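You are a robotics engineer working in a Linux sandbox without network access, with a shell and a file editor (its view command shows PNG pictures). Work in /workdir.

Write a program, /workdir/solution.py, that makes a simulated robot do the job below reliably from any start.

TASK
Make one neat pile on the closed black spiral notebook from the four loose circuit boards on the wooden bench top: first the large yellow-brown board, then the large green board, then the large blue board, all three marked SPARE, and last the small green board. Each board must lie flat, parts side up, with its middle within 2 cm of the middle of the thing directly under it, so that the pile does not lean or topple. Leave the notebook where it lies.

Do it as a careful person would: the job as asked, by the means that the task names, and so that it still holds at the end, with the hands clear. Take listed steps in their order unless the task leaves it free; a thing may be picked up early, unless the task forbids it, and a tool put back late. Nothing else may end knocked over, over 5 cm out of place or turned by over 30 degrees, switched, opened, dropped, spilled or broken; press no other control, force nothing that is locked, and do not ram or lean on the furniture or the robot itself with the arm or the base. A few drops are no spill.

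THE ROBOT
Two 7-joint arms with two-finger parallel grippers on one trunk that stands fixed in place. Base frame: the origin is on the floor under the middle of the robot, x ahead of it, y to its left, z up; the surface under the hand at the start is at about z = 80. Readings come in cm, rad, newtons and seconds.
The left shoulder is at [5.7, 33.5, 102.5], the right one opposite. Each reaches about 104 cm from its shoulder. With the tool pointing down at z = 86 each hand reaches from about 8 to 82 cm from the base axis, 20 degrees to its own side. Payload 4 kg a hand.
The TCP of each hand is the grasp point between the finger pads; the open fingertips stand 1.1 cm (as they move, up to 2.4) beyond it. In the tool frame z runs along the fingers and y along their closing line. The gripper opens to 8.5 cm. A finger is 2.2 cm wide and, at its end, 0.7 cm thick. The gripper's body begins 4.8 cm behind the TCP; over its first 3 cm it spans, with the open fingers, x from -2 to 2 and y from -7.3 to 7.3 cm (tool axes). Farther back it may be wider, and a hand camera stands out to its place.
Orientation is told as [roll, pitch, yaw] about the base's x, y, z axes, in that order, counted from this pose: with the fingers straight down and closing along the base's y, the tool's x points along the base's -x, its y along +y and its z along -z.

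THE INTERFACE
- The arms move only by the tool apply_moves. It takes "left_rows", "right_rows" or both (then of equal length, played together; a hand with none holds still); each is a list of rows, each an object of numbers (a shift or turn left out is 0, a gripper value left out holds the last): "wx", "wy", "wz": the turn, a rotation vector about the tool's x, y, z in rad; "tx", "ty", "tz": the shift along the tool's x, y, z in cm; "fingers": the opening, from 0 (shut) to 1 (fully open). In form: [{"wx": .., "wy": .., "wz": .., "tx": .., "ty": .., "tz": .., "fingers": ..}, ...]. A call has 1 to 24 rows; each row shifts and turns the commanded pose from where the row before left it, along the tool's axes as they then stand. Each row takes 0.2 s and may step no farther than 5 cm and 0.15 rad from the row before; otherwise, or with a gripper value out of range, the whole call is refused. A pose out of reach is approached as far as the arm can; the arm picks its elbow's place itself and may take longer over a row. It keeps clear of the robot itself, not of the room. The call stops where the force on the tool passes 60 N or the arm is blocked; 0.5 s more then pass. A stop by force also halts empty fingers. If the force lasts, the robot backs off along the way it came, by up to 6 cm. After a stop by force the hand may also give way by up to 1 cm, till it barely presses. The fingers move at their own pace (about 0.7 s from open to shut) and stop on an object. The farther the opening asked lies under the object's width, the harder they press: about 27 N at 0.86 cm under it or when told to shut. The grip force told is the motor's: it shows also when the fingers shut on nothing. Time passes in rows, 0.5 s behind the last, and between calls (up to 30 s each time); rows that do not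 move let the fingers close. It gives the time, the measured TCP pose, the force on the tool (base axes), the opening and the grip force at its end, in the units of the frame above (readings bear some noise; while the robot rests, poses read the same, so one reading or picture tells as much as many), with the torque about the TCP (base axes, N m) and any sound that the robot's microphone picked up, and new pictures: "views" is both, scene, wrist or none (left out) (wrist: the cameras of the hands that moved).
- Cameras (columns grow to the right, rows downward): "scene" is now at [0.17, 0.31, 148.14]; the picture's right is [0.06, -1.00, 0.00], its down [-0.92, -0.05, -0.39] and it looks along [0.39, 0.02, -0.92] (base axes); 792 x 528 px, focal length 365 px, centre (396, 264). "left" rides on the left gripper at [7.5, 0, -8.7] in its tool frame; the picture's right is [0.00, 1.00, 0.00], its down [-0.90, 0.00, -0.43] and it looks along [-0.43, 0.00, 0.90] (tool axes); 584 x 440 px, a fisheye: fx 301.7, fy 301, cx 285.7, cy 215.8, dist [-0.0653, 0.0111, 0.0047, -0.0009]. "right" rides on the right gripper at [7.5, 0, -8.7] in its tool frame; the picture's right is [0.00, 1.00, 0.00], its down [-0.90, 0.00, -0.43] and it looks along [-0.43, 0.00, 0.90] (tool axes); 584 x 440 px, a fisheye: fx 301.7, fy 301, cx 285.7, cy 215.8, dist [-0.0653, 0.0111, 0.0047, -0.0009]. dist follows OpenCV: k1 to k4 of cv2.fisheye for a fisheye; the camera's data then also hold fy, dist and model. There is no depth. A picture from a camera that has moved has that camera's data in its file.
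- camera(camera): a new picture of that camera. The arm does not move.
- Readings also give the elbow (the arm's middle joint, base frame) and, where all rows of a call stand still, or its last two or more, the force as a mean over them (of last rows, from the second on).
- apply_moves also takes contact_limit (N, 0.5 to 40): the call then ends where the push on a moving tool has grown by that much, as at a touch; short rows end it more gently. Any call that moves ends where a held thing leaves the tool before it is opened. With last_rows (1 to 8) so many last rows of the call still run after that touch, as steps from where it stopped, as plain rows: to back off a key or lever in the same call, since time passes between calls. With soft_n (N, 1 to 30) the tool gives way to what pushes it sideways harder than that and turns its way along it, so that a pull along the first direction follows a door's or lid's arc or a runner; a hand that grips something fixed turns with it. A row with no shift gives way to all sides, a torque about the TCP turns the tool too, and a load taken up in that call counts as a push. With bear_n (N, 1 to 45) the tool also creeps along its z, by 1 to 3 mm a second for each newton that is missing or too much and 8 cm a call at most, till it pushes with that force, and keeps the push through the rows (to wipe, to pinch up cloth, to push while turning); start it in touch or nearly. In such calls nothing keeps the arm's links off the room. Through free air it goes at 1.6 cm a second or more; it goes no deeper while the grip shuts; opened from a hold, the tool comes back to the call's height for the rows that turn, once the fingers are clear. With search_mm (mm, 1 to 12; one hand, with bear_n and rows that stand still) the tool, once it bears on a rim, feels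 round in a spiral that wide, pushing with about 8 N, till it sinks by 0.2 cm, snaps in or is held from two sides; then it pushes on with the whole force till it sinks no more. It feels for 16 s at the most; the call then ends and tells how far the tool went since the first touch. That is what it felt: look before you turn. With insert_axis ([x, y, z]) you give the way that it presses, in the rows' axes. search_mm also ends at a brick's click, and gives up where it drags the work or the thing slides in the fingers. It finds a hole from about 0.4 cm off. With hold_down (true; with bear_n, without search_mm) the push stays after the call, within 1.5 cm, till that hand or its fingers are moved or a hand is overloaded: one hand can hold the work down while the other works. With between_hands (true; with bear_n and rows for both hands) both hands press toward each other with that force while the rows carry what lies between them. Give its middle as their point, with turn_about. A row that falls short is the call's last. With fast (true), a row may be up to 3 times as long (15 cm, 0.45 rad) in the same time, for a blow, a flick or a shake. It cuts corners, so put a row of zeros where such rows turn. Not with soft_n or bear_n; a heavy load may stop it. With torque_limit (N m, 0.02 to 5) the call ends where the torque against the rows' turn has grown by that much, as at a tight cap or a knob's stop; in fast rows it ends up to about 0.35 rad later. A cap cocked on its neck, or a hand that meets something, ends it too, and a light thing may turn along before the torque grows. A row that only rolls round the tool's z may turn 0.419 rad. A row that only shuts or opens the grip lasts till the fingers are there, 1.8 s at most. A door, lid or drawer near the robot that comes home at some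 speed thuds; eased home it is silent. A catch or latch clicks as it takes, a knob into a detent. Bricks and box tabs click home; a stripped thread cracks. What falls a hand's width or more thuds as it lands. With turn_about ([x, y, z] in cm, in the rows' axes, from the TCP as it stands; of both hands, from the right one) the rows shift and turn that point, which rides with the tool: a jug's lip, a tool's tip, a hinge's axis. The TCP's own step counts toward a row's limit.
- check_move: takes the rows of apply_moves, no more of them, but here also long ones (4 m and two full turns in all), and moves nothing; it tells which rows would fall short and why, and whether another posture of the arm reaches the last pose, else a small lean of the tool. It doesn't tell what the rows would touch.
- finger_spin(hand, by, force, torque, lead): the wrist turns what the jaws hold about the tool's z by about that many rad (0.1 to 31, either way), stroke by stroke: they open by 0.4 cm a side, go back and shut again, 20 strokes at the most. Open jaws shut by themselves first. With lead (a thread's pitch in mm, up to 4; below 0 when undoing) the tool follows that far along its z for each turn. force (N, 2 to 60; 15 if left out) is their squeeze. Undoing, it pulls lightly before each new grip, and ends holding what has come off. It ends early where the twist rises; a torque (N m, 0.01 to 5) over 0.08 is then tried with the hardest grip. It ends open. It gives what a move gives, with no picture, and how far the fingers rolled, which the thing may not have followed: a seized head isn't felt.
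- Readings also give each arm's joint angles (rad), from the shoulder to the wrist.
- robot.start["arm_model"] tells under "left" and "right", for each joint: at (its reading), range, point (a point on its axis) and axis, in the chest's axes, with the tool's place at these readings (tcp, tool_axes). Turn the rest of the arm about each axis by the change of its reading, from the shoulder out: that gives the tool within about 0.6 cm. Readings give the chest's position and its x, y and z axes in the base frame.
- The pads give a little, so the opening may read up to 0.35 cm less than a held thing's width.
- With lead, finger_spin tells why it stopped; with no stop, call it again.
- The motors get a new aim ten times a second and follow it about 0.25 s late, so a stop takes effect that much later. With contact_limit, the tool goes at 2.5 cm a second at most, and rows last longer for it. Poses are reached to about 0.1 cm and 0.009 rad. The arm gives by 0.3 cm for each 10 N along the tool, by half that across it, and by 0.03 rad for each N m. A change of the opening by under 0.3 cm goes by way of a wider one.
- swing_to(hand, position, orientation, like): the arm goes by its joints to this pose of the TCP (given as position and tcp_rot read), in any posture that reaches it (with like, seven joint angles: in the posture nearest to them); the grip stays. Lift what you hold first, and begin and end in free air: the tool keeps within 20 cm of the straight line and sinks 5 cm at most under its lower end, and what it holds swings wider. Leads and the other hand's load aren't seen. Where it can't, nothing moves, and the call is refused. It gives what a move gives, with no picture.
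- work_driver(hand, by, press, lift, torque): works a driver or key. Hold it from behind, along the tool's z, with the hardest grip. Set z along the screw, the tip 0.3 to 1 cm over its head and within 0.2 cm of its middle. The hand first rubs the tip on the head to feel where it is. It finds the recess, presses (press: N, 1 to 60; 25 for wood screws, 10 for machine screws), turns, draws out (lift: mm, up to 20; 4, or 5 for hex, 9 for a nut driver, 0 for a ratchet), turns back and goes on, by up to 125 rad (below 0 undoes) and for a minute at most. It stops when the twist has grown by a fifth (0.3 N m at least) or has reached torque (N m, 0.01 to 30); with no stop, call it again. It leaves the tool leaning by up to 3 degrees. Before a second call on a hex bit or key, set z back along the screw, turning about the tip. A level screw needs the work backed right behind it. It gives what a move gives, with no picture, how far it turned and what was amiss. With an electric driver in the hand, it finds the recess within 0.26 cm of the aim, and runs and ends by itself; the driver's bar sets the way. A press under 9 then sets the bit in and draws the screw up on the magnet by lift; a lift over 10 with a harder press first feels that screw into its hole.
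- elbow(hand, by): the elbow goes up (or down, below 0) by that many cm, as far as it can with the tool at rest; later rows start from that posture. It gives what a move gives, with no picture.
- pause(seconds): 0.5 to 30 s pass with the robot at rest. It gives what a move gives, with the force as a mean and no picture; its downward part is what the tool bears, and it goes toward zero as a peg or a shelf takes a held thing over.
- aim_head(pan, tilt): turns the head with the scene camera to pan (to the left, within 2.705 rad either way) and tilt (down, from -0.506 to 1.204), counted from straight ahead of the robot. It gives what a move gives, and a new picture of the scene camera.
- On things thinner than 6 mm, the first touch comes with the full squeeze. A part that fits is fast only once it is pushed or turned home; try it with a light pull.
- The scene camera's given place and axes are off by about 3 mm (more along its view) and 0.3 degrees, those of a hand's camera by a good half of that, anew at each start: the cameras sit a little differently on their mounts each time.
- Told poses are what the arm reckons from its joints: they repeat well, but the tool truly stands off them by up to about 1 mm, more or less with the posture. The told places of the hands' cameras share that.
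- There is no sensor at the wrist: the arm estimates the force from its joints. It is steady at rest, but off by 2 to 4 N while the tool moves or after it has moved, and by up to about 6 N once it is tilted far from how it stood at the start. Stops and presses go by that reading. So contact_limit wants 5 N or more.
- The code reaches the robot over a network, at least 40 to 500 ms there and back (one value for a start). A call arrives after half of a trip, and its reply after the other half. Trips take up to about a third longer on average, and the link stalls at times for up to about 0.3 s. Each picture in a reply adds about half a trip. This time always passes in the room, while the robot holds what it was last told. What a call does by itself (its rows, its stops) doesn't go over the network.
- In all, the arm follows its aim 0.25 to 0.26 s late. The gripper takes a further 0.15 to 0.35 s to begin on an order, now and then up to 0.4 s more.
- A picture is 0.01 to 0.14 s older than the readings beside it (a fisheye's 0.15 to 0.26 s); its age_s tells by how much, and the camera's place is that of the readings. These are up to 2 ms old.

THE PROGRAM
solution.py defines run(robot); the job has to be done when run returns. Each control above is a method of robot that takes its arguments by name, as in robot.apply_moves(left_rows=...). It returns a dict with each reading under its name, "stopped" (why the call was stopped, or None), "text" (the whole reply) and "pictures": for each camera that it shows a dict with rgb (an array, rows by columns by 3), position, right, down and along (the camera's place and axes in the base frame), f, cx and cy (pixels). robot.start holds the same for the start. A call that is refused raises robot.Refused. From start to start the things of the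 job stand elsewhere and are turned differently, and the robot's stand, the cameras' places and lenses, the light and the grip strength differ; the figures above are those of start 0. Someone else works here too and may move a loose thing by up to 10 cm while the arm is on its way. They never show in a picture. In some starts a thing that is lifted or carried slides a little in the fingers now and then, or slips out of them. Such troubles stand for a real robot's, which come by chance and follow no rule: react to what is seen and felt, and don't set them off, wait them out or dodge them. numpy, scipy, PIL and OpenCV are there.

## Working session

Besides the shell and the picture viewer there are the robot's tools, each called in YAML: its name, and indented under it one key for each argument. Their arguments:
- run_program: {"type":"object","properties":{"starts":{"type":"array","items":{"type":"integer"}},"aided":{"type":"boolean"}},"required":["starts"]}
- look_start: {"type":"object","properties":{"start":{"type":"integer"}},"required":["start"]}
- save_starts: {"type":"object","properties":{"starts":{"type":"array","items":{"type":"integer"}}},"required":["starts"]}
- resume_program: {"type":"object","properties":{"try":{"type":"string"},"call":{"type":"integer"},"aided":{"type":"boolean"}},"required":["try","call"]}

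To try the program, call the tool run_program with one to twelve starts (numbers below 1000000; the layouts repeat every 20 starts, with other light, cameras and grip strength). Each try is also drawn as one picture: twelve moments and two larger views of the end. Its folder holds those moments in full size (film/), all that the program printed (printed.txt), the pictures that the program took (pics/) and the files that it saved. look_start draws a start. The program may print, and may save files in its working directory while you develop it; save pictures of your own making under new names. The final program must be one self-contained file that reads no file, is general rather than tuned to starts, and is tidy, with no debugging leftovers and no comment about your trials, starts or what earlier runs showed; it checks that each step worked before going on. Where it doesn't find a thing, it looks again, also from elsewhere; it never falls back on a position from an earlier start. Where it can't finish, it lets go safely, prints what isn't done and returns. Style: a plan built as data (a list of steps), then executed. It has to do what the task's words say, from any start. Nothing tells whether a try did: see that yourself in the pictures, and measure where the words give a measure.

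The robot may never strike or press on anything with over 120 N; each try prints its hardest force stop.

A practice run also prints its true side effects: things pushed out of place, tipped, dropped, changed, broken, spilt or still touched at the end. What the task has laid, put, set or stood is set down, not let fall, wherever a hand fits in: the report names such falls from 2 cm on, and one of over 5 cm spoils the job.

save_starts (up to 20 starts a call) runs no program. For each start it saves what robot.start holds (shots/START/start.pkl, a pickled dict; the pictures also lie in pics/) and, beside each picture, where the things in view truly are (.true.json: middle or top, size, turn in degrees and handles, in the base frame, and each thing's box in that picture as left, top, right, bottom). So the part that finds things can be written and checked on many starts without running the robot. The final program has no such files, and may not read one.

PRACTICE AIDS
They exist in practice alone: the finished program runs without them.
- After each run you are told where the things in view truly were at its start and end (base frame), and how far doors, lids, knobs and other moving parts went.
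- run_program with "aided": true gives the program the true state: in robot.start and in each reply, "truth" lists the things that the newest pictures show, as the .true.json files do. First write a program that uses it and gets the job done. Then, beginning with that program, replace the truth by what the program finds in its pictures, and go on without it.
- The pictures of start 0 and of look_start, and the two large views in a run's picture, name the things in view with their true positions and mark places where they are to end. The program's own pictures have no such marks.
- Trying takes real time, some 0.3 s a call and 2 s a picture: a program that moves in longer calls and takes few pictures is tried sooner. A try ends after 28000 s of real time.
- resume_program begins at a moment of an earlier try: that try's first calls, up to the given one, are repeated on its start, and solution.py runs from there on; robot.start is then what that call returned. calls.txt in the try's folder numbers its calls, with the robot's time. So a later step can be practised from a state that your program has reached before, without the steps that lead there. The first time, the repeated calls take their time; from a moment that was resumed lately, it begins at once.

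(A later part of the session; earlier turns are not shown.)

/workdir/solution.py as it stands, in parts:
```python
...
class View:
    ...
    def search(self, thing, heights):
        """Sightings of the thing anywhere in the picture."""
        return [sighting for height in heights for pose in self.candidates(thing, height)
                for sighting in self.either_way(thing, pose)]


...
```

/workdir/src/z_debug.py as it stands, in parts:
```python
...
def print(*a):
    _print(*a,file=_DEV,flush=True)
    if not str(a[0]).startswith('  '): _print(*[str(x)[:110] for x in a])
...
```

run_program:
  starts: [130,131,132,133,134,135,136,137,138,139]
  aided: false

```text
start 130: the program ran to its end; ended at 255 s after 155 calls; force stops 0; side effects: none; picture: runs/023_start130/film.png
truly, at the start (base frame, cm): spare circuit board middle [48.1, -15.9, 80.9], turned 90.0 degrees; notebook middle [46.8, 7.9, 80.6], turned -157.0 degrees; spare circuit board middle [47.5, 33.8, 80.9], turned 90.0 degrees; spare circuit board middle [56.4, 49.8, 80.9], turned 90.0 degrees; scrap circuit board middle [41.5, -44.2, 80.8], turned 90.0 degrees; long screwdriver middle [72.8, -5.4, 83.2], turned 91.0 degrees; wall mount rail middle [71.8, 24.0, 82.8], turned 92.0 degrees; spares drawer middle [51.7, -7.7, 66.3], slid to 0.0 (shut 0.0, open 28.0); mains lead plug middle [43.4, 70.1, 84.2], turned 90.0 degrees; aa battery middle [53.5, 68.0, 80.7], turned 100.0 degrees
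truly, at the end (base frame, cm): spare circuit board middle [46.6, 7.8, 82.2], turned 23.0 degrees; notebook middle [46.8, 7.9, 80.6], turned -157.0 degrees; spare circuit board middle [45.8, 8.4, 83.9], turned 23.0 degrees; spare circuit board middle [45.0, 8.2, 85.6], turned 23.0 degrees; scrap circuit board middle [44.4, 8.7, 87.2], turned 112.0 degrees; wall mount rail middle [71.8, 24.0, 82.8], turned 92.0 degrees; screw dish middle [68.5, -54.6, 81.0], turned 90.0 degrees; long screwdriver middle [72.8, -5.4, 83.2], turned 91.0 degrees; mains lead plug middle [43.4, 70.1, 84.2], turned 90.0 degrees; aa battery middle [53.5, 68.0, 80.7], turned 100.0 degrees
truly, parts that move: spares drawer slides from 0 (shut) to 280 (open) mm: 0 at the start, 0 to 0 on the way, 0 at the end; tool drawer slides from 0 (shut) to 280 (open) mm: -0 at the start, -0 to -0 on the way, -0 at the end; test socket switch turns from -12 (shut) to 12 (open) degrees: -12 at the start, -12 to -12 on the way, -12 at the end
Setback: the large blue board has left the jaws
The four boards are piled on the notebook.

start 131: the program ran to its end; ended at 222 s after 134 calls; force stops 0; side effects: none; picture: runs/023_start131/film.png
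truly, at the start (base frame, cm): spare circuit board middle [52.0, -26.7, 80.9], turned 90.0 degrees; notebook middle [46.5, -4.6, 80.6], turned -15.0 degrees; spare circuit board middle [44.1, 18.1, 80.9], turned 90.0 degrees; spare circuit board middle [57.4, 50.0, 80.9], turned 90.0 degrees; scrap circuit board middle [44.2, -55.9, 80.8], turned 90.0 degrees; wall mount rail middle [71.8, 19.0, 82.8], turned 92.0 degrees; long screwdriver middle [72.8, -10.4, 83.2], turned 91.0 degrees; mains lead plug middle [43.4, 65.1, 84.2], turned 90.0 degrees; aa battery middle [53.5, 63.0, 80.7], turned 100.0 degrees; spares drawer middle [51.7, -12.7, 66.3], slid to 0.0 (shut 0.0, open 28.0)
truly, at the end (base frame, cm): spare circuit board middle [46.9, -4.7, 82.2], turned 165.0 degrees; notebook middle [46.5, -4.6, 80.6], turned -15.0 degrees; spare circuit board middle [47.3, -5.9, 83.9], turned 165.0 degrees; spare circuit board middle [48.0, -6.3, 85.6], turned 165.0 degrees; scrap circuit board middle [48.4, -7.1, 87.2], turned 76.0 degrees; mains lead plug middle [43.4, 65.1, 84.2], turned 90.0 degrees; wall mount rail middle [71.8, 19.0, 82.8], turned 92.0 degrees; aa battery middle [53.5, 63.0, 80.7], turned 100.0 degrees; long screwdriver middle [72.8, -10.4, 83.2], turned 91.0 degrees; screw dish middle [68.5, -59.6, 81.0], turned 90.0 degrees; clear fuse middle [60.0, 65.5, 80.3], turned 115.0 degrees; tool drawer middle [51.7, 49.7, 66.3], slid to -0.0 (shut 0.0, open 28.0); test socket switch middle [42.9, 73.1, 83.7], turned to -12.0 degrees (shut -12.0, open 12.0)
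truly, parts that move: spares drawer slides from 0 (shut) to 280 (open) mm: 0 at the start, 0 to 0 on the way, 0 at the end; tool drawer slides from 0 (shut) to 280 (open) mm: -0 at the start, -0 to -0 on the way, -0 at the end; test socket switch turns from -12 (shut) to 12 (open) degrees: -12 at the start, -12 to -12 on the way, -12 at the end
The four boards are piled on the notebook.

start 132: the program ran to its end; ended at 227 s after 156 calls; force stops 0; side effects: none; picture: runs/023_start132/film.png
truly, at the start (base frame, cm): spare circuit board middle [46.5, -15.9, 80.9], turned 90.0 degrees; notebook middle [41.1, 4.4, 80.6], turned 92.0 degrees; spare circuit board middle [45.3, 31.6, 80.9], turned 90.0 degrees; spare circuit board middle [51.2, 49.5, 80.9], turned 90.0 degrees; scrap circuit board middle [47.4, -32.7, 80.8], turned 90.0 degrees; wall mount rail middle [66.8, 29.0, 82.8], turned 92.0 degrees; long screwdriver middle [67.8, -0.4, 83.2], turned 91.0 degrees; spares drawer middle [46.7, -2.7, 66.3], slid to 0.0 (shut 0.0, open 28.0); aa battery middle [48.5, 73.0, 80.7], turned 100.0 degrees; mains lead plug middle [38.4, 75.1, 84.2], turned 90.0 degrees
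truly, at the end (base frame, cm): spare circuit board middle [41.0, 4.6, 82.2], turned 92.0 degrees; notebook middle [41.1, 4.4, 80.6], turned 92.0 degrees; spare circuit board middle [40.2, 3.9, 83.9], turned 93.0 degrees; spare circuit board middle [39.9, 3.0, 85.6], turned 92.0 degrees; scrap circuit board middle [39.2, 2.4, 87.2], turned 2.0 degrees; wall mount rail middle [66.8, 29.0, 82.8], turned 92.0 degrees; screw dish middle [63.5, -49.6, 81.0], turned 90.0 degrees; long screwdriver middle [67.8, -0.4, 83.2], turned 91.0 degrees; repair slip middle [79.0, -48.5, 80.1], its own corners [[81.2, -54.6, 80.0], [85.5, -48.4, 80.0], [76.9, -42.4, 80.0], [72.6, -48.5, 80.0]], 100% lying open
truly, parts that move: spares drawer slides from 0 (shut) to 280 (open) mm: 0 at the start, 0 to 0 on the way, 0 at the end; tool drawer slides from 0 (shut) to 280 (open) mm: -0 at the start, -0 to -0 on the way, -0 at the end; test socket switch turns from -12 (shut) to 12 (open) degrees: -12 at the start, -12 to -12 on the way, -12 at the end
Setback: stopped in row 7 (left hand): the held thing left the tool; the commanded pose is now the measured one
The four boards are piled on the notebook.

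start 133: the program ran to its end; ended at 244 s after 163 calls; force stops 0; side effects: none; picture: runs/023_start133/film.png
truly, at the start (base frame, cm): spare circuit board middle [48.3, -25.8, 80.9], turned 90.0 degrees; notebook middle [45.7, -5.0, 80.6], turned 93.0 degrees; spare circuit board middle [47.7, 10.6, 80.9], turned 90.0 degrees; spare circuit board middle [51.4, 31.9, 80.9], turned 90.0 degrees; scrap circuit board middle [46.4, -49.7, 80.8], turned 90.0 degrees; wall mount rail middle [71.8, 19.0, 82.8], turned 92.0 degrees; long screwdriver middle [72.8, -10.4, 83.2], turned 91.0 degrees; spares drawer middle [51.7, -12.7, 66.3], slid to 0.0 (shut 0.0, open 28.0); screw dish middle [68.5, -59.6, 81.0], turned 90.0 degrees; tool drawer middle [51.6, 49.7, 66.3], slid to -0.0 (shut 0.0, open 28.0)
truly, at the end (base frame, cm): spare circuit board middle [45.6, -4.8, 82.2], turned 93.0 degrees; notebook middle [45.7, -5.0, 80.6], turned 93.0 degrees; spare circuit board middle [44.8, -5.5, 83.9], turned 92.0 degrees; spare circuit board middle [44.7, -6.3, 85.6], turned 93.0 degrees; scrap circuit board middle [44.0, -6.8, 87.2], turned 3.0 degrees; mains lead plug middle [43.4, 65.1, 84.2], turned 90.0 degrees; wall mount rail middle [71.8, 19.0, 82.8], turned 92.0 degrees; aa battery middle [53.5, 63.0, 80.7], turned 100.0 degrees; long screwdriver middle [72.8, -10.4, 83.2], turned 91.0 degrees; screw dish middle [68.5, -59.6, 81.0], turned 90.0 degrees; clear fuse middle [60.0, 65.5, 80.3], turned 115.0 degrees; tool drawer middle [51.6, 49.7, 66.3], slid to -0.0 (shut 0.0, open 28.0); test socket switch middle [42.9, 73.1, 83.7], turned to -12.0 degrees (shut -12.0, open 12.0)
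truly, parts that move: spares drawer slides from 0 (shut) to 280 (open) mm: 0 at the start, 0 to 0 on the way, 0 at the end; tool drawer slides from 0 (shut) to 280 (open) mm: -0 at the start, -0 to -0 on the way, -0 at the end; test socket switch turns from -12 (shut) to 12 (open) degrees: -12 at the start, -12 to -12 on the way, -12 at the end
Setback: stopped in row 14 (right hand): the held thing left the tool; the commanded pose is now the measured one
The four boards are piled on the notebook.

start 134: the program ran to its end; ended at 217 s after 154 calls; force stops 0; side effects: none; picture: runs/023_start134/film.png
truly, at the start (base frame, cm): spare circuit board middle [51.4, -12.4, 80.9], turned 90.0 degrees; notebook middle [51.0, 5.0, 80.6], turned 90.0 degrees; spare circuit board middle [50.8, 21.8, 80.9], turned 90.0 degrees; spare circuit board middle [52.4, 43.3, 80.9], turned 90.0 degrees; scrap circuit board middle [51.3, -29.8, 80.8], turned 90.0 degrees; wall mount rail middle [71.8, 29.0, 82.8], turned 92.0 degrees; long screwdriver middle [72.8, -0.4, 83.2], turned 91.0 degrees; spares drawer middle [51.7, -2.7, 66.3], slid to 0.0 (shut 0.0, open 28.0)
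truly, at the end (base frame, cm): spare circuit board middle [51.1, 5.3, 82.2], turned 90.0 degrees; notebook middle [51.0, 5.0, 80.6], turned 90.0 degrees; spare circuit board middle [50.2, 4.6, 83.9], turned 89.0 degrees; spare circuit board middle [50.0, 3.8, 85.6], turned 89.0 degrees; scrap circuit board middle [49.3, 3.4, 87.2], turned 179.0 degrees; wall mount rail middle [71.8, 29.0, 82.8], turned 92.0 degrees; screw dish middle [68.5, -49.6, 81.0], turned 90.0 degrees; long screwdriver middle [72.8, -0.4, 83.2], turned 91.0 degrees
truly, parts that move: spares drawer slides from 0 (shut) to 280 (open) mm: 0 at the start, 0 to 0 on the way, 0 at the end; tool drawer slides from 0 (shut) to 280 (open) mm: -0 at the start, -0 to -0 on the way, -0 at the end; test socket switch turns from -12 (shut) to 12 (open) degrees: -12 at the start, -12 to -12 on the way, -12 at the end
Setback: the large green board has left the jaws
The four boards are piled on the notebook.

start 135: the program ran to its end; ended at 256 s after 142 calls; force stops 0; side effects: none; picture: runs/023_start135/film.png
truly, at the start (base frame, cm): spare circuit board middle [52.4, -24.7, 80.9], turned 90.0 degrees; notebook middle [47.7, 0.0, 80.6], turned -76.0 degrees; spare circuit board middle [45.1, 24.9, 80.9], turned 90.0 degrees; spare circuit board middle [54.7, 37.1, 80.9], turned 90.0 degrees; scrap circuit board middle [52.0, -37.0, 80.8], turned 90.0 degrees; long screwdriver middle [72.8, -5.4, 83.2], turned 91.0 degrees; wall mount rail middle [71.8, 24.0, 82.8], turned 92.0 degrees; spares drawer middle [51.7, -7.7, 66.3], slid to 0.0 (shut 0.0, open 28.0)
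truly, at the end (base frame, cm): spare circuit board middle [47.6, -0.4, 82.2], turned 104.0 degrees; notebook middle [47.7, 0.0, 80.6], turned -76.0 degrees; spare circuit board middle [46.9, -1.2, 83.9], turned 103.0 degrees; spare circuit board middle [47.0, -2.1, 85.6], turned 103.0 degrees; scrap circuit board middle [46.3, -2.7, 87.2], turned 13.0 degrees; wall mount rail middle [71.8, 24.0, 82.8], turned 92.0 degrees; screw dish middle [68.5, -54.6, 81.0], turned 90.0 degrees; long screwdriver middle [72.8, -5.4, 83.2], turned 91.0 degrees; mains lead plug middle [43.4, 70.1, 84.2], turned 90.0 degrees; aa battery middle [53.5, 68.0, 80.7], turned 100.0 degrees
truly, parts that move: spares drawer slides from 0 (shut) to 280 (open) mm: 0 at the start, 0 to 0 on the way, 0 at the end; tool drawer slides from 0 (shut) to 280 (open) mm: -0 at the start, -0 to -0 on the way, -0 at the end; test socket switch turns from -12 (shut) to 12 (open) degrees: -12 at the start, -12 to -12 on the way, -12 at the end
The four boards are piled on the notebook.

start 136: the program ran to its end; ended at 236 s after 134 calls; force stops 0; side effects: none; picture: runs/023_start136/film.png
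truly, at the start (base frame, cm): spare circuit board middle [34.9, -14.1, 80.9], turned 90.0 degrees; notebook middle [40.7, 7.7, 80.6], turned -118.0 degrees; spare circuit board middle [40.4, 31.0, 80.9], turned 90.0 degrees; spare circuit board middle [33.9, 47.5, 80.9], turned 90.0 degrees; scrap circuit board middle [50.0, -26.2, 80.8], turned 90.0 degrees; long screwdriver middle [62.8, -0.4, 83.2], turned 91.0 degrees; wall mount rail middle [61.8, 29.0, 82.8], turned 92.0 degrees; spares drawer middle [41.7, -2.7, 66.3], slid to 0.0 (shut 0.0, open 28.0); aa battery middle [43.5, 73.0, 80.7], turned 100.0 degrees; mains lead plug middle [33.4, 75.1, 84.2], turned 90.0 degrees; clear fuse middle [50.0, 75.5, 80.3], turned 115.0 degrees
truly, at the end (base frame, cm): spare circuit board middle [40.4, 7.5, 82.2], turned 61.0 degrees; notebook middle [40.7, 7.7, 80.6], turned -118.0 degrees; spare circuit board middle [39.4, 7.4, 83.9], turned 60.0 degrees; spare circuit board middle [38.9, 6.9, 85.6], turned 61.0 degrees; scrap circuit board middle [38.0, 6.9, 87.2], turned 151.0 degrees; wall mount rail middle [61.8, 29.0, 82.8], turned 92.0 degrees; screw dish middle [58.5, -49.6, 81.0], turned 90.0 degrees; long screwdriver middle [62.8, -0.4, 83.2], turned 91.0 degrees; repair slip middle [74.0, -48.5, 80.1], its own corners [[76.1, -54.6, 80.0], [80.4, -48.4, 80.0], [71.8, -42.4, 80.0], [67.6, -48.6, 80.0]], 100% lying open
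truly, parts that move: spares drawer slides from 0 (shut) to 280 (open) mm: 0 at the start, 0 to 0 on the way, 0 at the end; tool drawer slides from 0 (shut) to 280 (open) mm: -0 at the start, -0 to -0 on the way, -0 at the end; test socket switch turns from -12 (shut) to 12 (open) degrees: -12 at the start, -12 to -12 on the way, -12 at the end
The four boards are piled on the notebook.

start 137: the program ran to its end; ended at 285 s after 154 calls; force stops 0; side effects: none; picture: runs/023_start137/film.png
truly, at the start (base frame, cm): spare circuit board middle [43.1, -27.8, 80.9], turned 90.0 degrees; notebook middle [41.0, -2.7, 80.6], turned 100.0 degrees; spare circuit board middle [36.2, 13.7, 80.9], turned 90.0 degrees; spare circuit board middle [43.3, 51.7, 80.9], turned 90.0 degrees; scrap circuit board middle [31.7, -49.0, 80.8], turned 90.0 degrees; wall mount rail middle [61.8, 24.0, 82.8], turned 92.0 degrees; long screwdriver middle [62.8, -5.4, 83.2], turned 91.0 degrees; spares drawer middle [41.7, -7.7, 66.3], slid to 0.0 (shut 0.0, open 28.0)
truly, at the end (base frame, cm): spare circuit board middle [40.9, -2.4, 82.2], turned 100.0 degrees; notebook middle [41.0, -2.7, 80.6], turned 100.0 degrees; spare circuit board middle [40.1, -3.1, 83.9], turned 100.0 degrees; spare circuit board middle [40.0, -4.0, 85.6], turned 100.0 degrees; scrap circuit board middle [39.4, -4.6, 87.2], turned 10.0 degrees; wall mount rail middle [61.8, 24.0, 82.8], turned 92.0 degrees; screw dish middle [58.5, -54.6, 81.0], turned 90.0 degrees; long screwdriver middle [62.8, -5.4, 83.2], turned 91.0 degrees; mount bolt middle [79.5, -37.5, 82.4], turned 70.0 degrees; repair slip middle [74.0, -53.5, 80.1], its own corners [[76.2, -59.6, 80.0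], [80.5, -53.4, 80.0], [71.9, -47.4, 80.0], [67.6, -53.5, 80.0]], 100% lying open; aa battery middle [43.5, 68.0, 80.7], turned 100.0 degrees; mount bolt middle [82.5, -39.0, 82.4], turned 165.0 degrees; mains lead plug middle [33.4, 70.1, 84.2], turned 90.0 degrees; clear fuse middle [50.0, 70.5, 80.3], turned 115.0 degrees
truly, parts that move: spares drawer slides from 0 (shut) to 280 (open) mm: 0 at the start, 0 to 0 on the way, 0 at the end; tool drawer slides from 0 (shut) to 280 (open) mm: -0 at the start, -0 to -0 on the way, -0 at the end; test socket switch turns from -12 (shut) to 12 (open) degrees: -12 at the start, -12 to -12 on the way, -12 at the end
Setback: stopped in row 10 (right hand): the held thing left the tool; the commanded pose is now the measured one
The four boards are piled on the notebook.

start 138: the program ran to its end; ended at 303 s after 202 calls; force stops 0; side effects: none; picture: runs/023_start138/film.png
truly, at the start (base frame, cm): spare circuit board middle [39.3, -15.3, 80.9], turned 90.0 degrees; notebook middle [41.9, 5.8, 80.6], turned -53.0 degrees; spare circuit board middle [44.2, 29.4, 80.9], turned 90.0 degrees; spare circuit board middle [47.1, 51.3, 80.9], turned 90.0 degrees; scrap circuit board middle [53.4, -42.6, 80.8], turned 90.0 degrees; wall mount rail middle [66.8, 24.0, 82.8], turned 92.0 degrees; spares drawer middle [46.7, -7.7, 66.3], slid to 0.0 (shut 0.0, open 28.0); long screwdriver middle [67.8, -5.4, 83.2], turned 91.0 degrees
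truly, at the end (base frame, cm): spare circuit board middle [42.1, 5.7, 82.2], turned 127.0 degrees; notebook middle [41.9, 5.8, 80.6], turned -53.0 degrees; spare circuit board middle [41.7, 4.5, 83.9], turned 127.0 degrees; spare circuit board middle [42.0, 3.7, 85.6], turned 127.0 degrees; scrap circuit board middle [41.6, 2.9, 87.2], turned 37.0 degrees; wall mount rail middle [66.8, 24.0, 82.8], turned 92.0 degrees; screw dish middle [63.5, -54.6, 81.0], turned 90.0 degrees; long screwdriver middle [67.8, -5.4, 83.2], turned 91.0 degrees; aa battery middle [48.5, 68.0, 80.7], turned 100.0 degrees; mains lead plug middle [38.4, 70.1, 84.2], turned 90.0 degrees; mount bolt middle [84.5, -37.5, 82.4], turned 70.0 degrees; clear fuse middle [55.0, 70.5, 80.3], turned 115.0 degrees
truly, parts that move: spares drawer slides from 0 (shut) to 280 (open) mm: 0 at the start, 0 to 0 on the way, 0 at the end; tool drawer slides from 0 (shut) to 280 (open) mm: -0 at the start, -0 to -0 on the way, -0 at the end; test socket switch turns from -12 (shut) to 12 (open) degrees: -12 at the start, -12 to -12 on the way, -12 at the end
Setback: the large yellow-brown board has left the jaws
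Setback: the large green board has left the jaws
Setback: stopped in row 12 (right hand): the held thing left the tool; the commanded pose is now the measured one
The four boards are piled on the notebook.

start 139: the program ran to its end; ended at 240 s after 153 calls; force stops 0; side effects: none; picture: runs/023_start139/film.png
truly, at the start (base frame, cm): spare circuit board middle [42.2, -24.3, 80.9], turned 90.0 degrees; notebook middle [35.4, -2.3, 80.6], turned 30.0 degrees; spare circuit board middle [42.4, 18.5, 80.9], turned 90.0 degrees; spare circuit board middle [34.1, 57.9, 80.9], turned 90.0 degrees; scrap circuit board middle [38.4, -42.3, 80.8], turned 90.0 degrees; long screwdriver middle [62.8, -5.4, 83.2], turned 91.0 degrees; wall mount rail middle [61.8, 24.0, 82.8], turned 92.0 degrees; spares drawer middle [41.7, -7.7, 66.3], slid to 0.0 (shut 0.0, open 28.0); mount bolt middle [79.5, -37.5, 82.4], turned 70.0 degrees; television middle [88.8, 5.0, 85.2], turned 90.0 degrees; foam sheet middle [89.5, 0.2, 81.0], turned 90.0 degrees; mount bolt middle [82.5, -39.0, 82.4], turned 165.0 degrees
truly, at the end (base frame, cm): spare circuit board middle [35.7, -2.2, 82.2], turned 29.0 degrees; notebook middle [35.4, -2.3, 80.6], turned 30.0 degrees; spare circuit board middle [34.8, -1.7, 83.9], turned 29.0 degrees; spare circuit board middle [34.0, -1.9, 85.6], turned 29.0 degrees; scrap circuit board middle [33.3, -1.5, 87.2], turned 119.0 degrees; wall mount rail middle [61.8, 24.0, 82.8], turned 92.0 degrees; screw dish middle [58.5, -54.6, 81.0], turned 90.0 degrees; long screwdriver middle [62.8, -5.4, 83.2], turned 91.0 degrees; repair slip middle [74.0, -53.5, 80.1], its own corners [[76.1, -59.6, 80.0], [80.4, -53.4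, 80.0], [71.8, -47.4, 80.0], [67.6, -53.6, 80.0]], 100% lying open; aa battery middle [43.5, 68.0, 80.7], turned 100.0 degrees; mains lead plug middle [33.4, 70.1, 84.2], turned 90.0 degrees
truly, parts that move: spares drawer slides from 0 (shut) to 280 (open) mm: 0 at the start, 0 to 0 on the way, 0 at the end; tool drawer slides from 0 (shut) to 280 (open) mm: -0 at the start, -0 to -0 on the way, -0 at the end; test socket switch turns from -12 (shut) to 12 (open) degrees: -12 at the start, -12 to -12 on the way, -12 at the end
Setback: stopped in row 9 (right hand): the held thing left the tool; the commanded pose is now the measured one
The four boards are piled on the notebook.
```

```bash
cd /workdir && python3 - <<'E'
import numpy as np,glob,re
from PIL import Image,ImageDraw
E={120:"47.0 1.3 47.2 1.3 46.3 1.9 45.6 1.7 44.8 2.0",121:"46.1 -2.7 45.8 -2.9 44.8 -3.0 44.2 -3.6 43.3 -3.6",
122:"46.8 1.9 47.1 1.8 47.4 0.7 48.2 0.2 48.3 -0.7",123:"44.4 1.8 44.1 1.6 43.2 2.1 42.5 1.8 41.8 2.1",
124:"46.0 -5.0 46.0 -4.7 45.0 -5.5 44.8 -6.2 44.1 -6.6",125:"40.0 2.4 39.7 2.6 40.1 1.4 40.8 1.0 41.1 0.1",
126:"46.8 -4.2 47.1 -4.1 46.2 -3.2 45.4 -3.1 44.9 -2.4",127:"49.4 0.9 49.1 0.9 49.7 -0.1 50.5 -0.4 51.0 -1.1",
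128:"48.9 -5.5 48.7 -5.3 48.6 -6.5 49.1 -7.2 49.0 -8.0",129:"49.8 -7.7 49.5 -7.8 48.9 -6.8 48.1 -6.7 47.6 -6.1",
130:"46.8 7.9 46.6 7.8 45.8 8.4 45.0 8.2 44.4 8.7",131:"46.5 -4.6 46.9 -4.7 47.3 -5.9 48.0 -6.3 48.4 -7.1",
132:"41.1 4.4 41.0 4.6 40.2 3.9 39.9 3.0 39.2 2.4",133:"45.7 -5.0 45.6 -4.8 44.8 -5.5 44.7 -6.3 44.0 -6.8",
134:"51.0 5.0 51.1 5.3 50.2 4.6 50.0 3.8 49.3 3.4",135:"47.7 0.0 47.6 -0.4 46.9 -1.2 47.0 -2.1 46.3 -2.7",
136:"40.7 7.7 40.4 7.5 39.4 7.4 38.9 6.9 38.0 6.9",137:"41.0 -2.7 40.9 -2.4 40.1 -3.1 40.0 -4.0 39.4 -4.6",
138:"41.9 5.8 42.1 5.7 41.7 4.5 42.0 3.7 41.6 2.9",139:"35.4 -2.3 35.7 -2.2 34.8 -1.7 34.0 -1.9 33.3 -1.5"}
d=np.array([np.linalg.norm(np.diff(np.array(v.split(),float).reshape(5,2),axis=0),axis=1) for v in E.values()])
print('offset per layer min',d.min(0).round(2),'max',d.max(0).round(2))
sheet=Image.new('RGB',(5*300,4*260)); slips={}
for k,s in enumerate(E):
    r=glob.glob(f'runs/02[23]_start{s}')[0]
    slips[s]=open(r+'/printed.txt').read().count('Setback')
    p=sorted(glob.glob(r+'/pics/*.png'),key=lambda f:int(re.search(r'/(\d+)_[a-z]+\.png',f)[1]))[-1]
    im=Image.open(p).convert('RGB').crop((70,0,510,380)).resize((300,260)); ImageDraw.Draw(im).text((4,4),str(s),fill='white')
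    sheet.paste(im,(k%5*300,k//5*260))
sheet.save('pics/ends.png'); print('setbacks',sum(slips.values()),'in',sum(v>0 for v in slips.values()),'tries')
E
cat runs/02[23]_*/printed.txt | sed -E 's/row [0-9]+ \((left|right) hand\)/row N/' | cut -c1-70 | sort | uniq -c; md5sum solution.py runs/023_start139/solution.py runs/022_start120/solution.py; grep -n -i -E "truth|open\(|pickle|debug|trial|earlier|aided" solution.py; awk 'length>100' solution.py | wc -l
```

```text
offset per layer min [0.2  1.   0.71 0.76] max [0.41 1.28 0.95 0.95]
setbacks 16 in 11 tries
     10 Setback: stopped in row N: the held thing left the tool; the commanded
      1 Setback: the large blue board has left the jaws
      3 Setback: the large green board has left the jaws
      2 Setback: the large yellow-brown board has left the jaws
     20 The four boards are piled on the notebook.
42365dff58cca4e723e927616e31370b  solution.py
42365dff58cca4e723e927616e31370b  runs/023_start139/solution.py
42365dff58cca4e723e927616e31370b  runs/022_start120/solution.py
0
```

View /workdir/pics/ends.png

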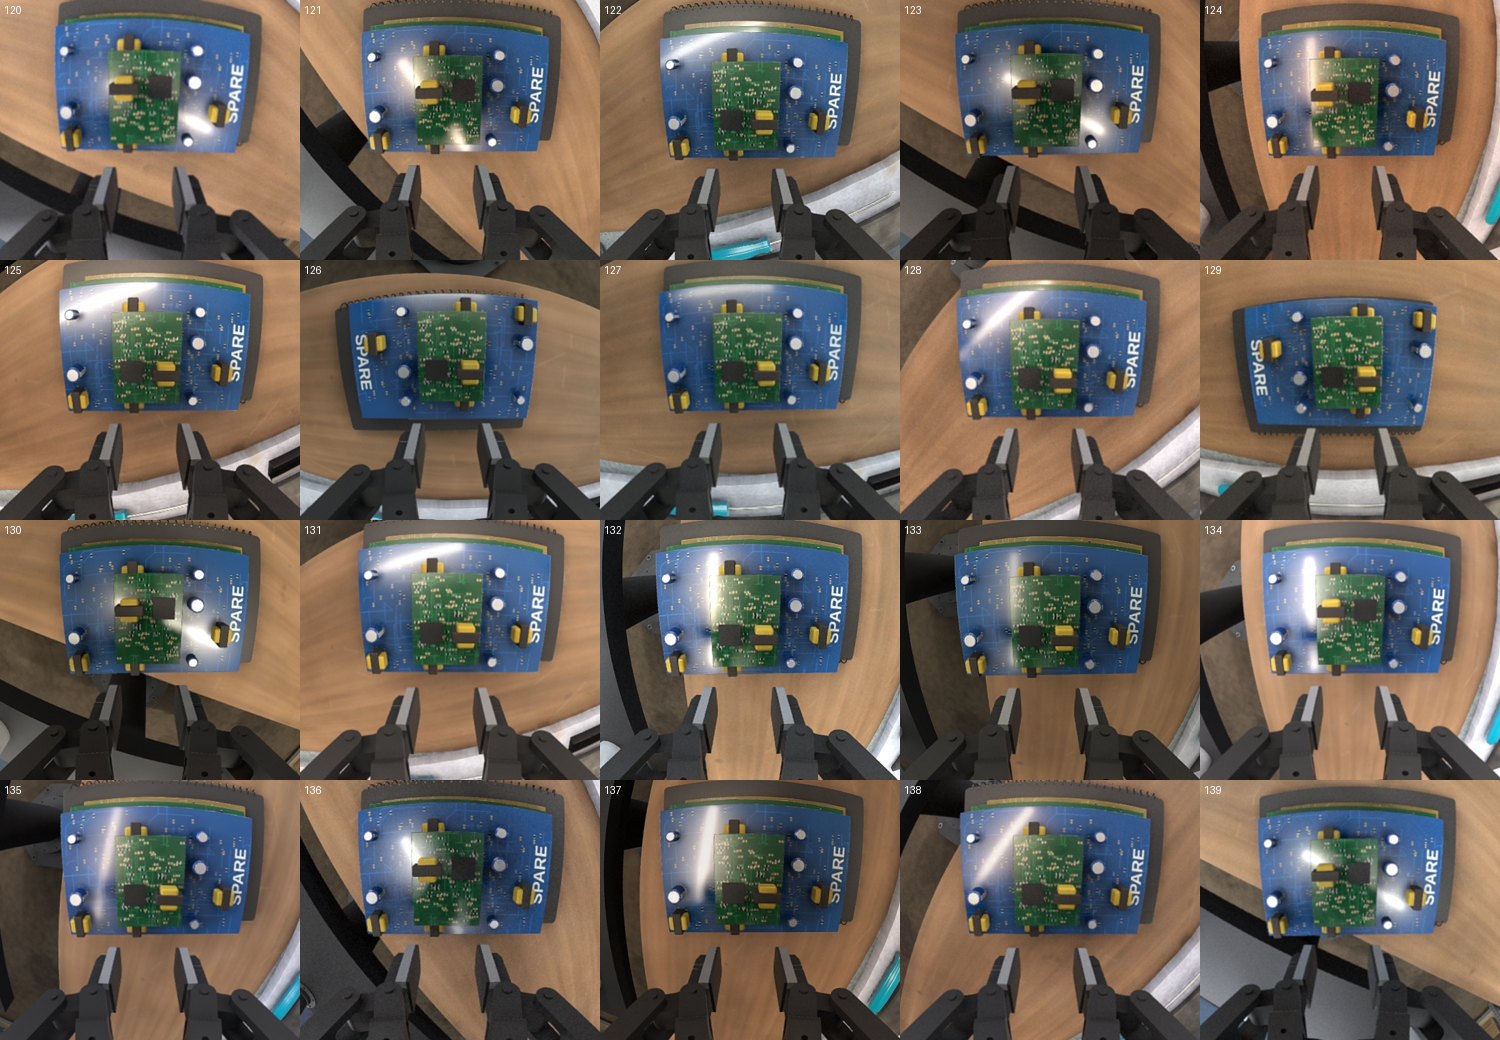

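View /workdir/runs/023_start138/film.png

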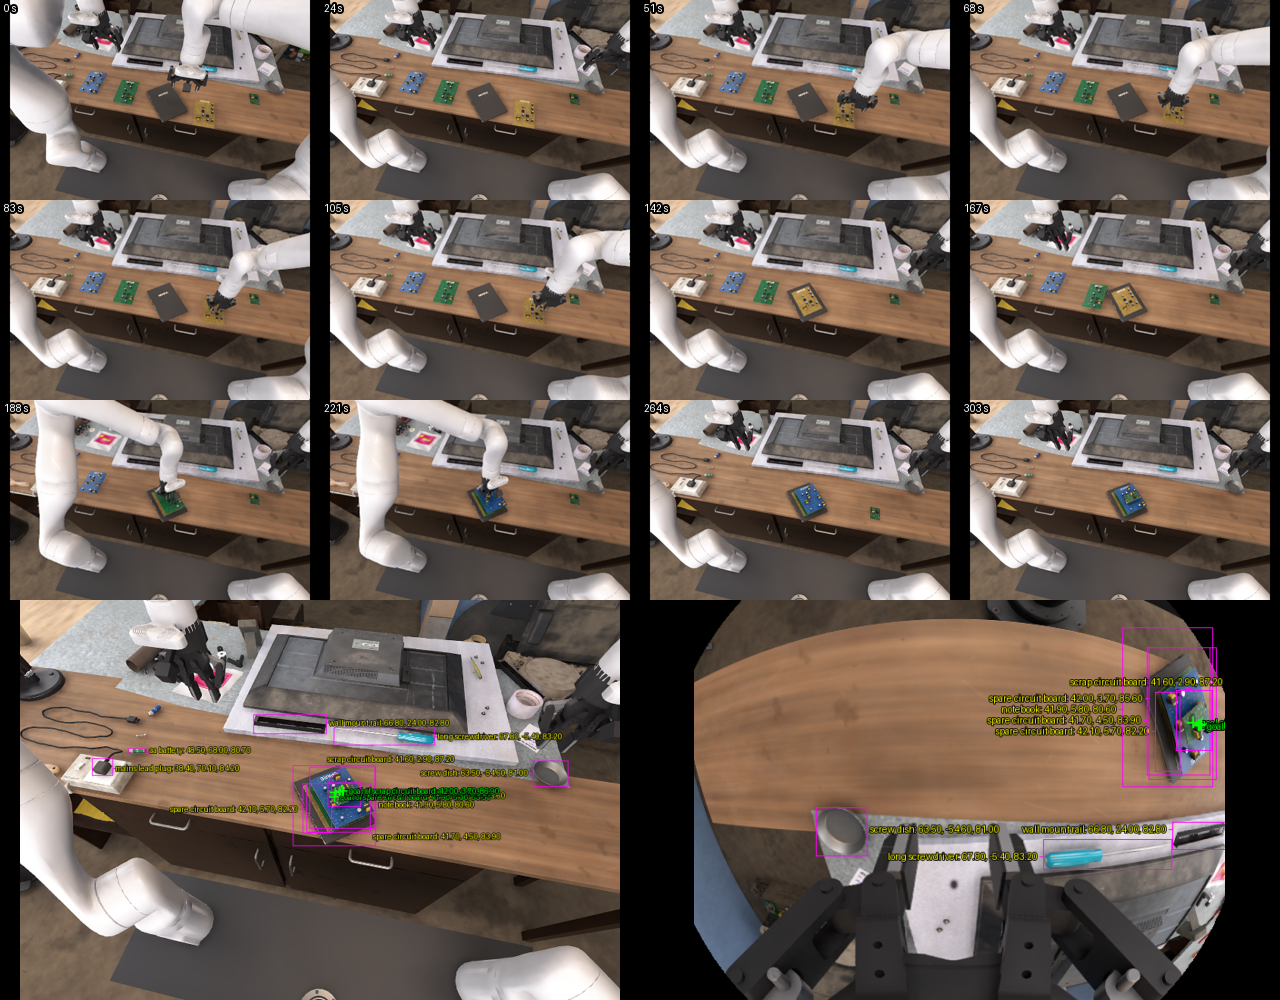

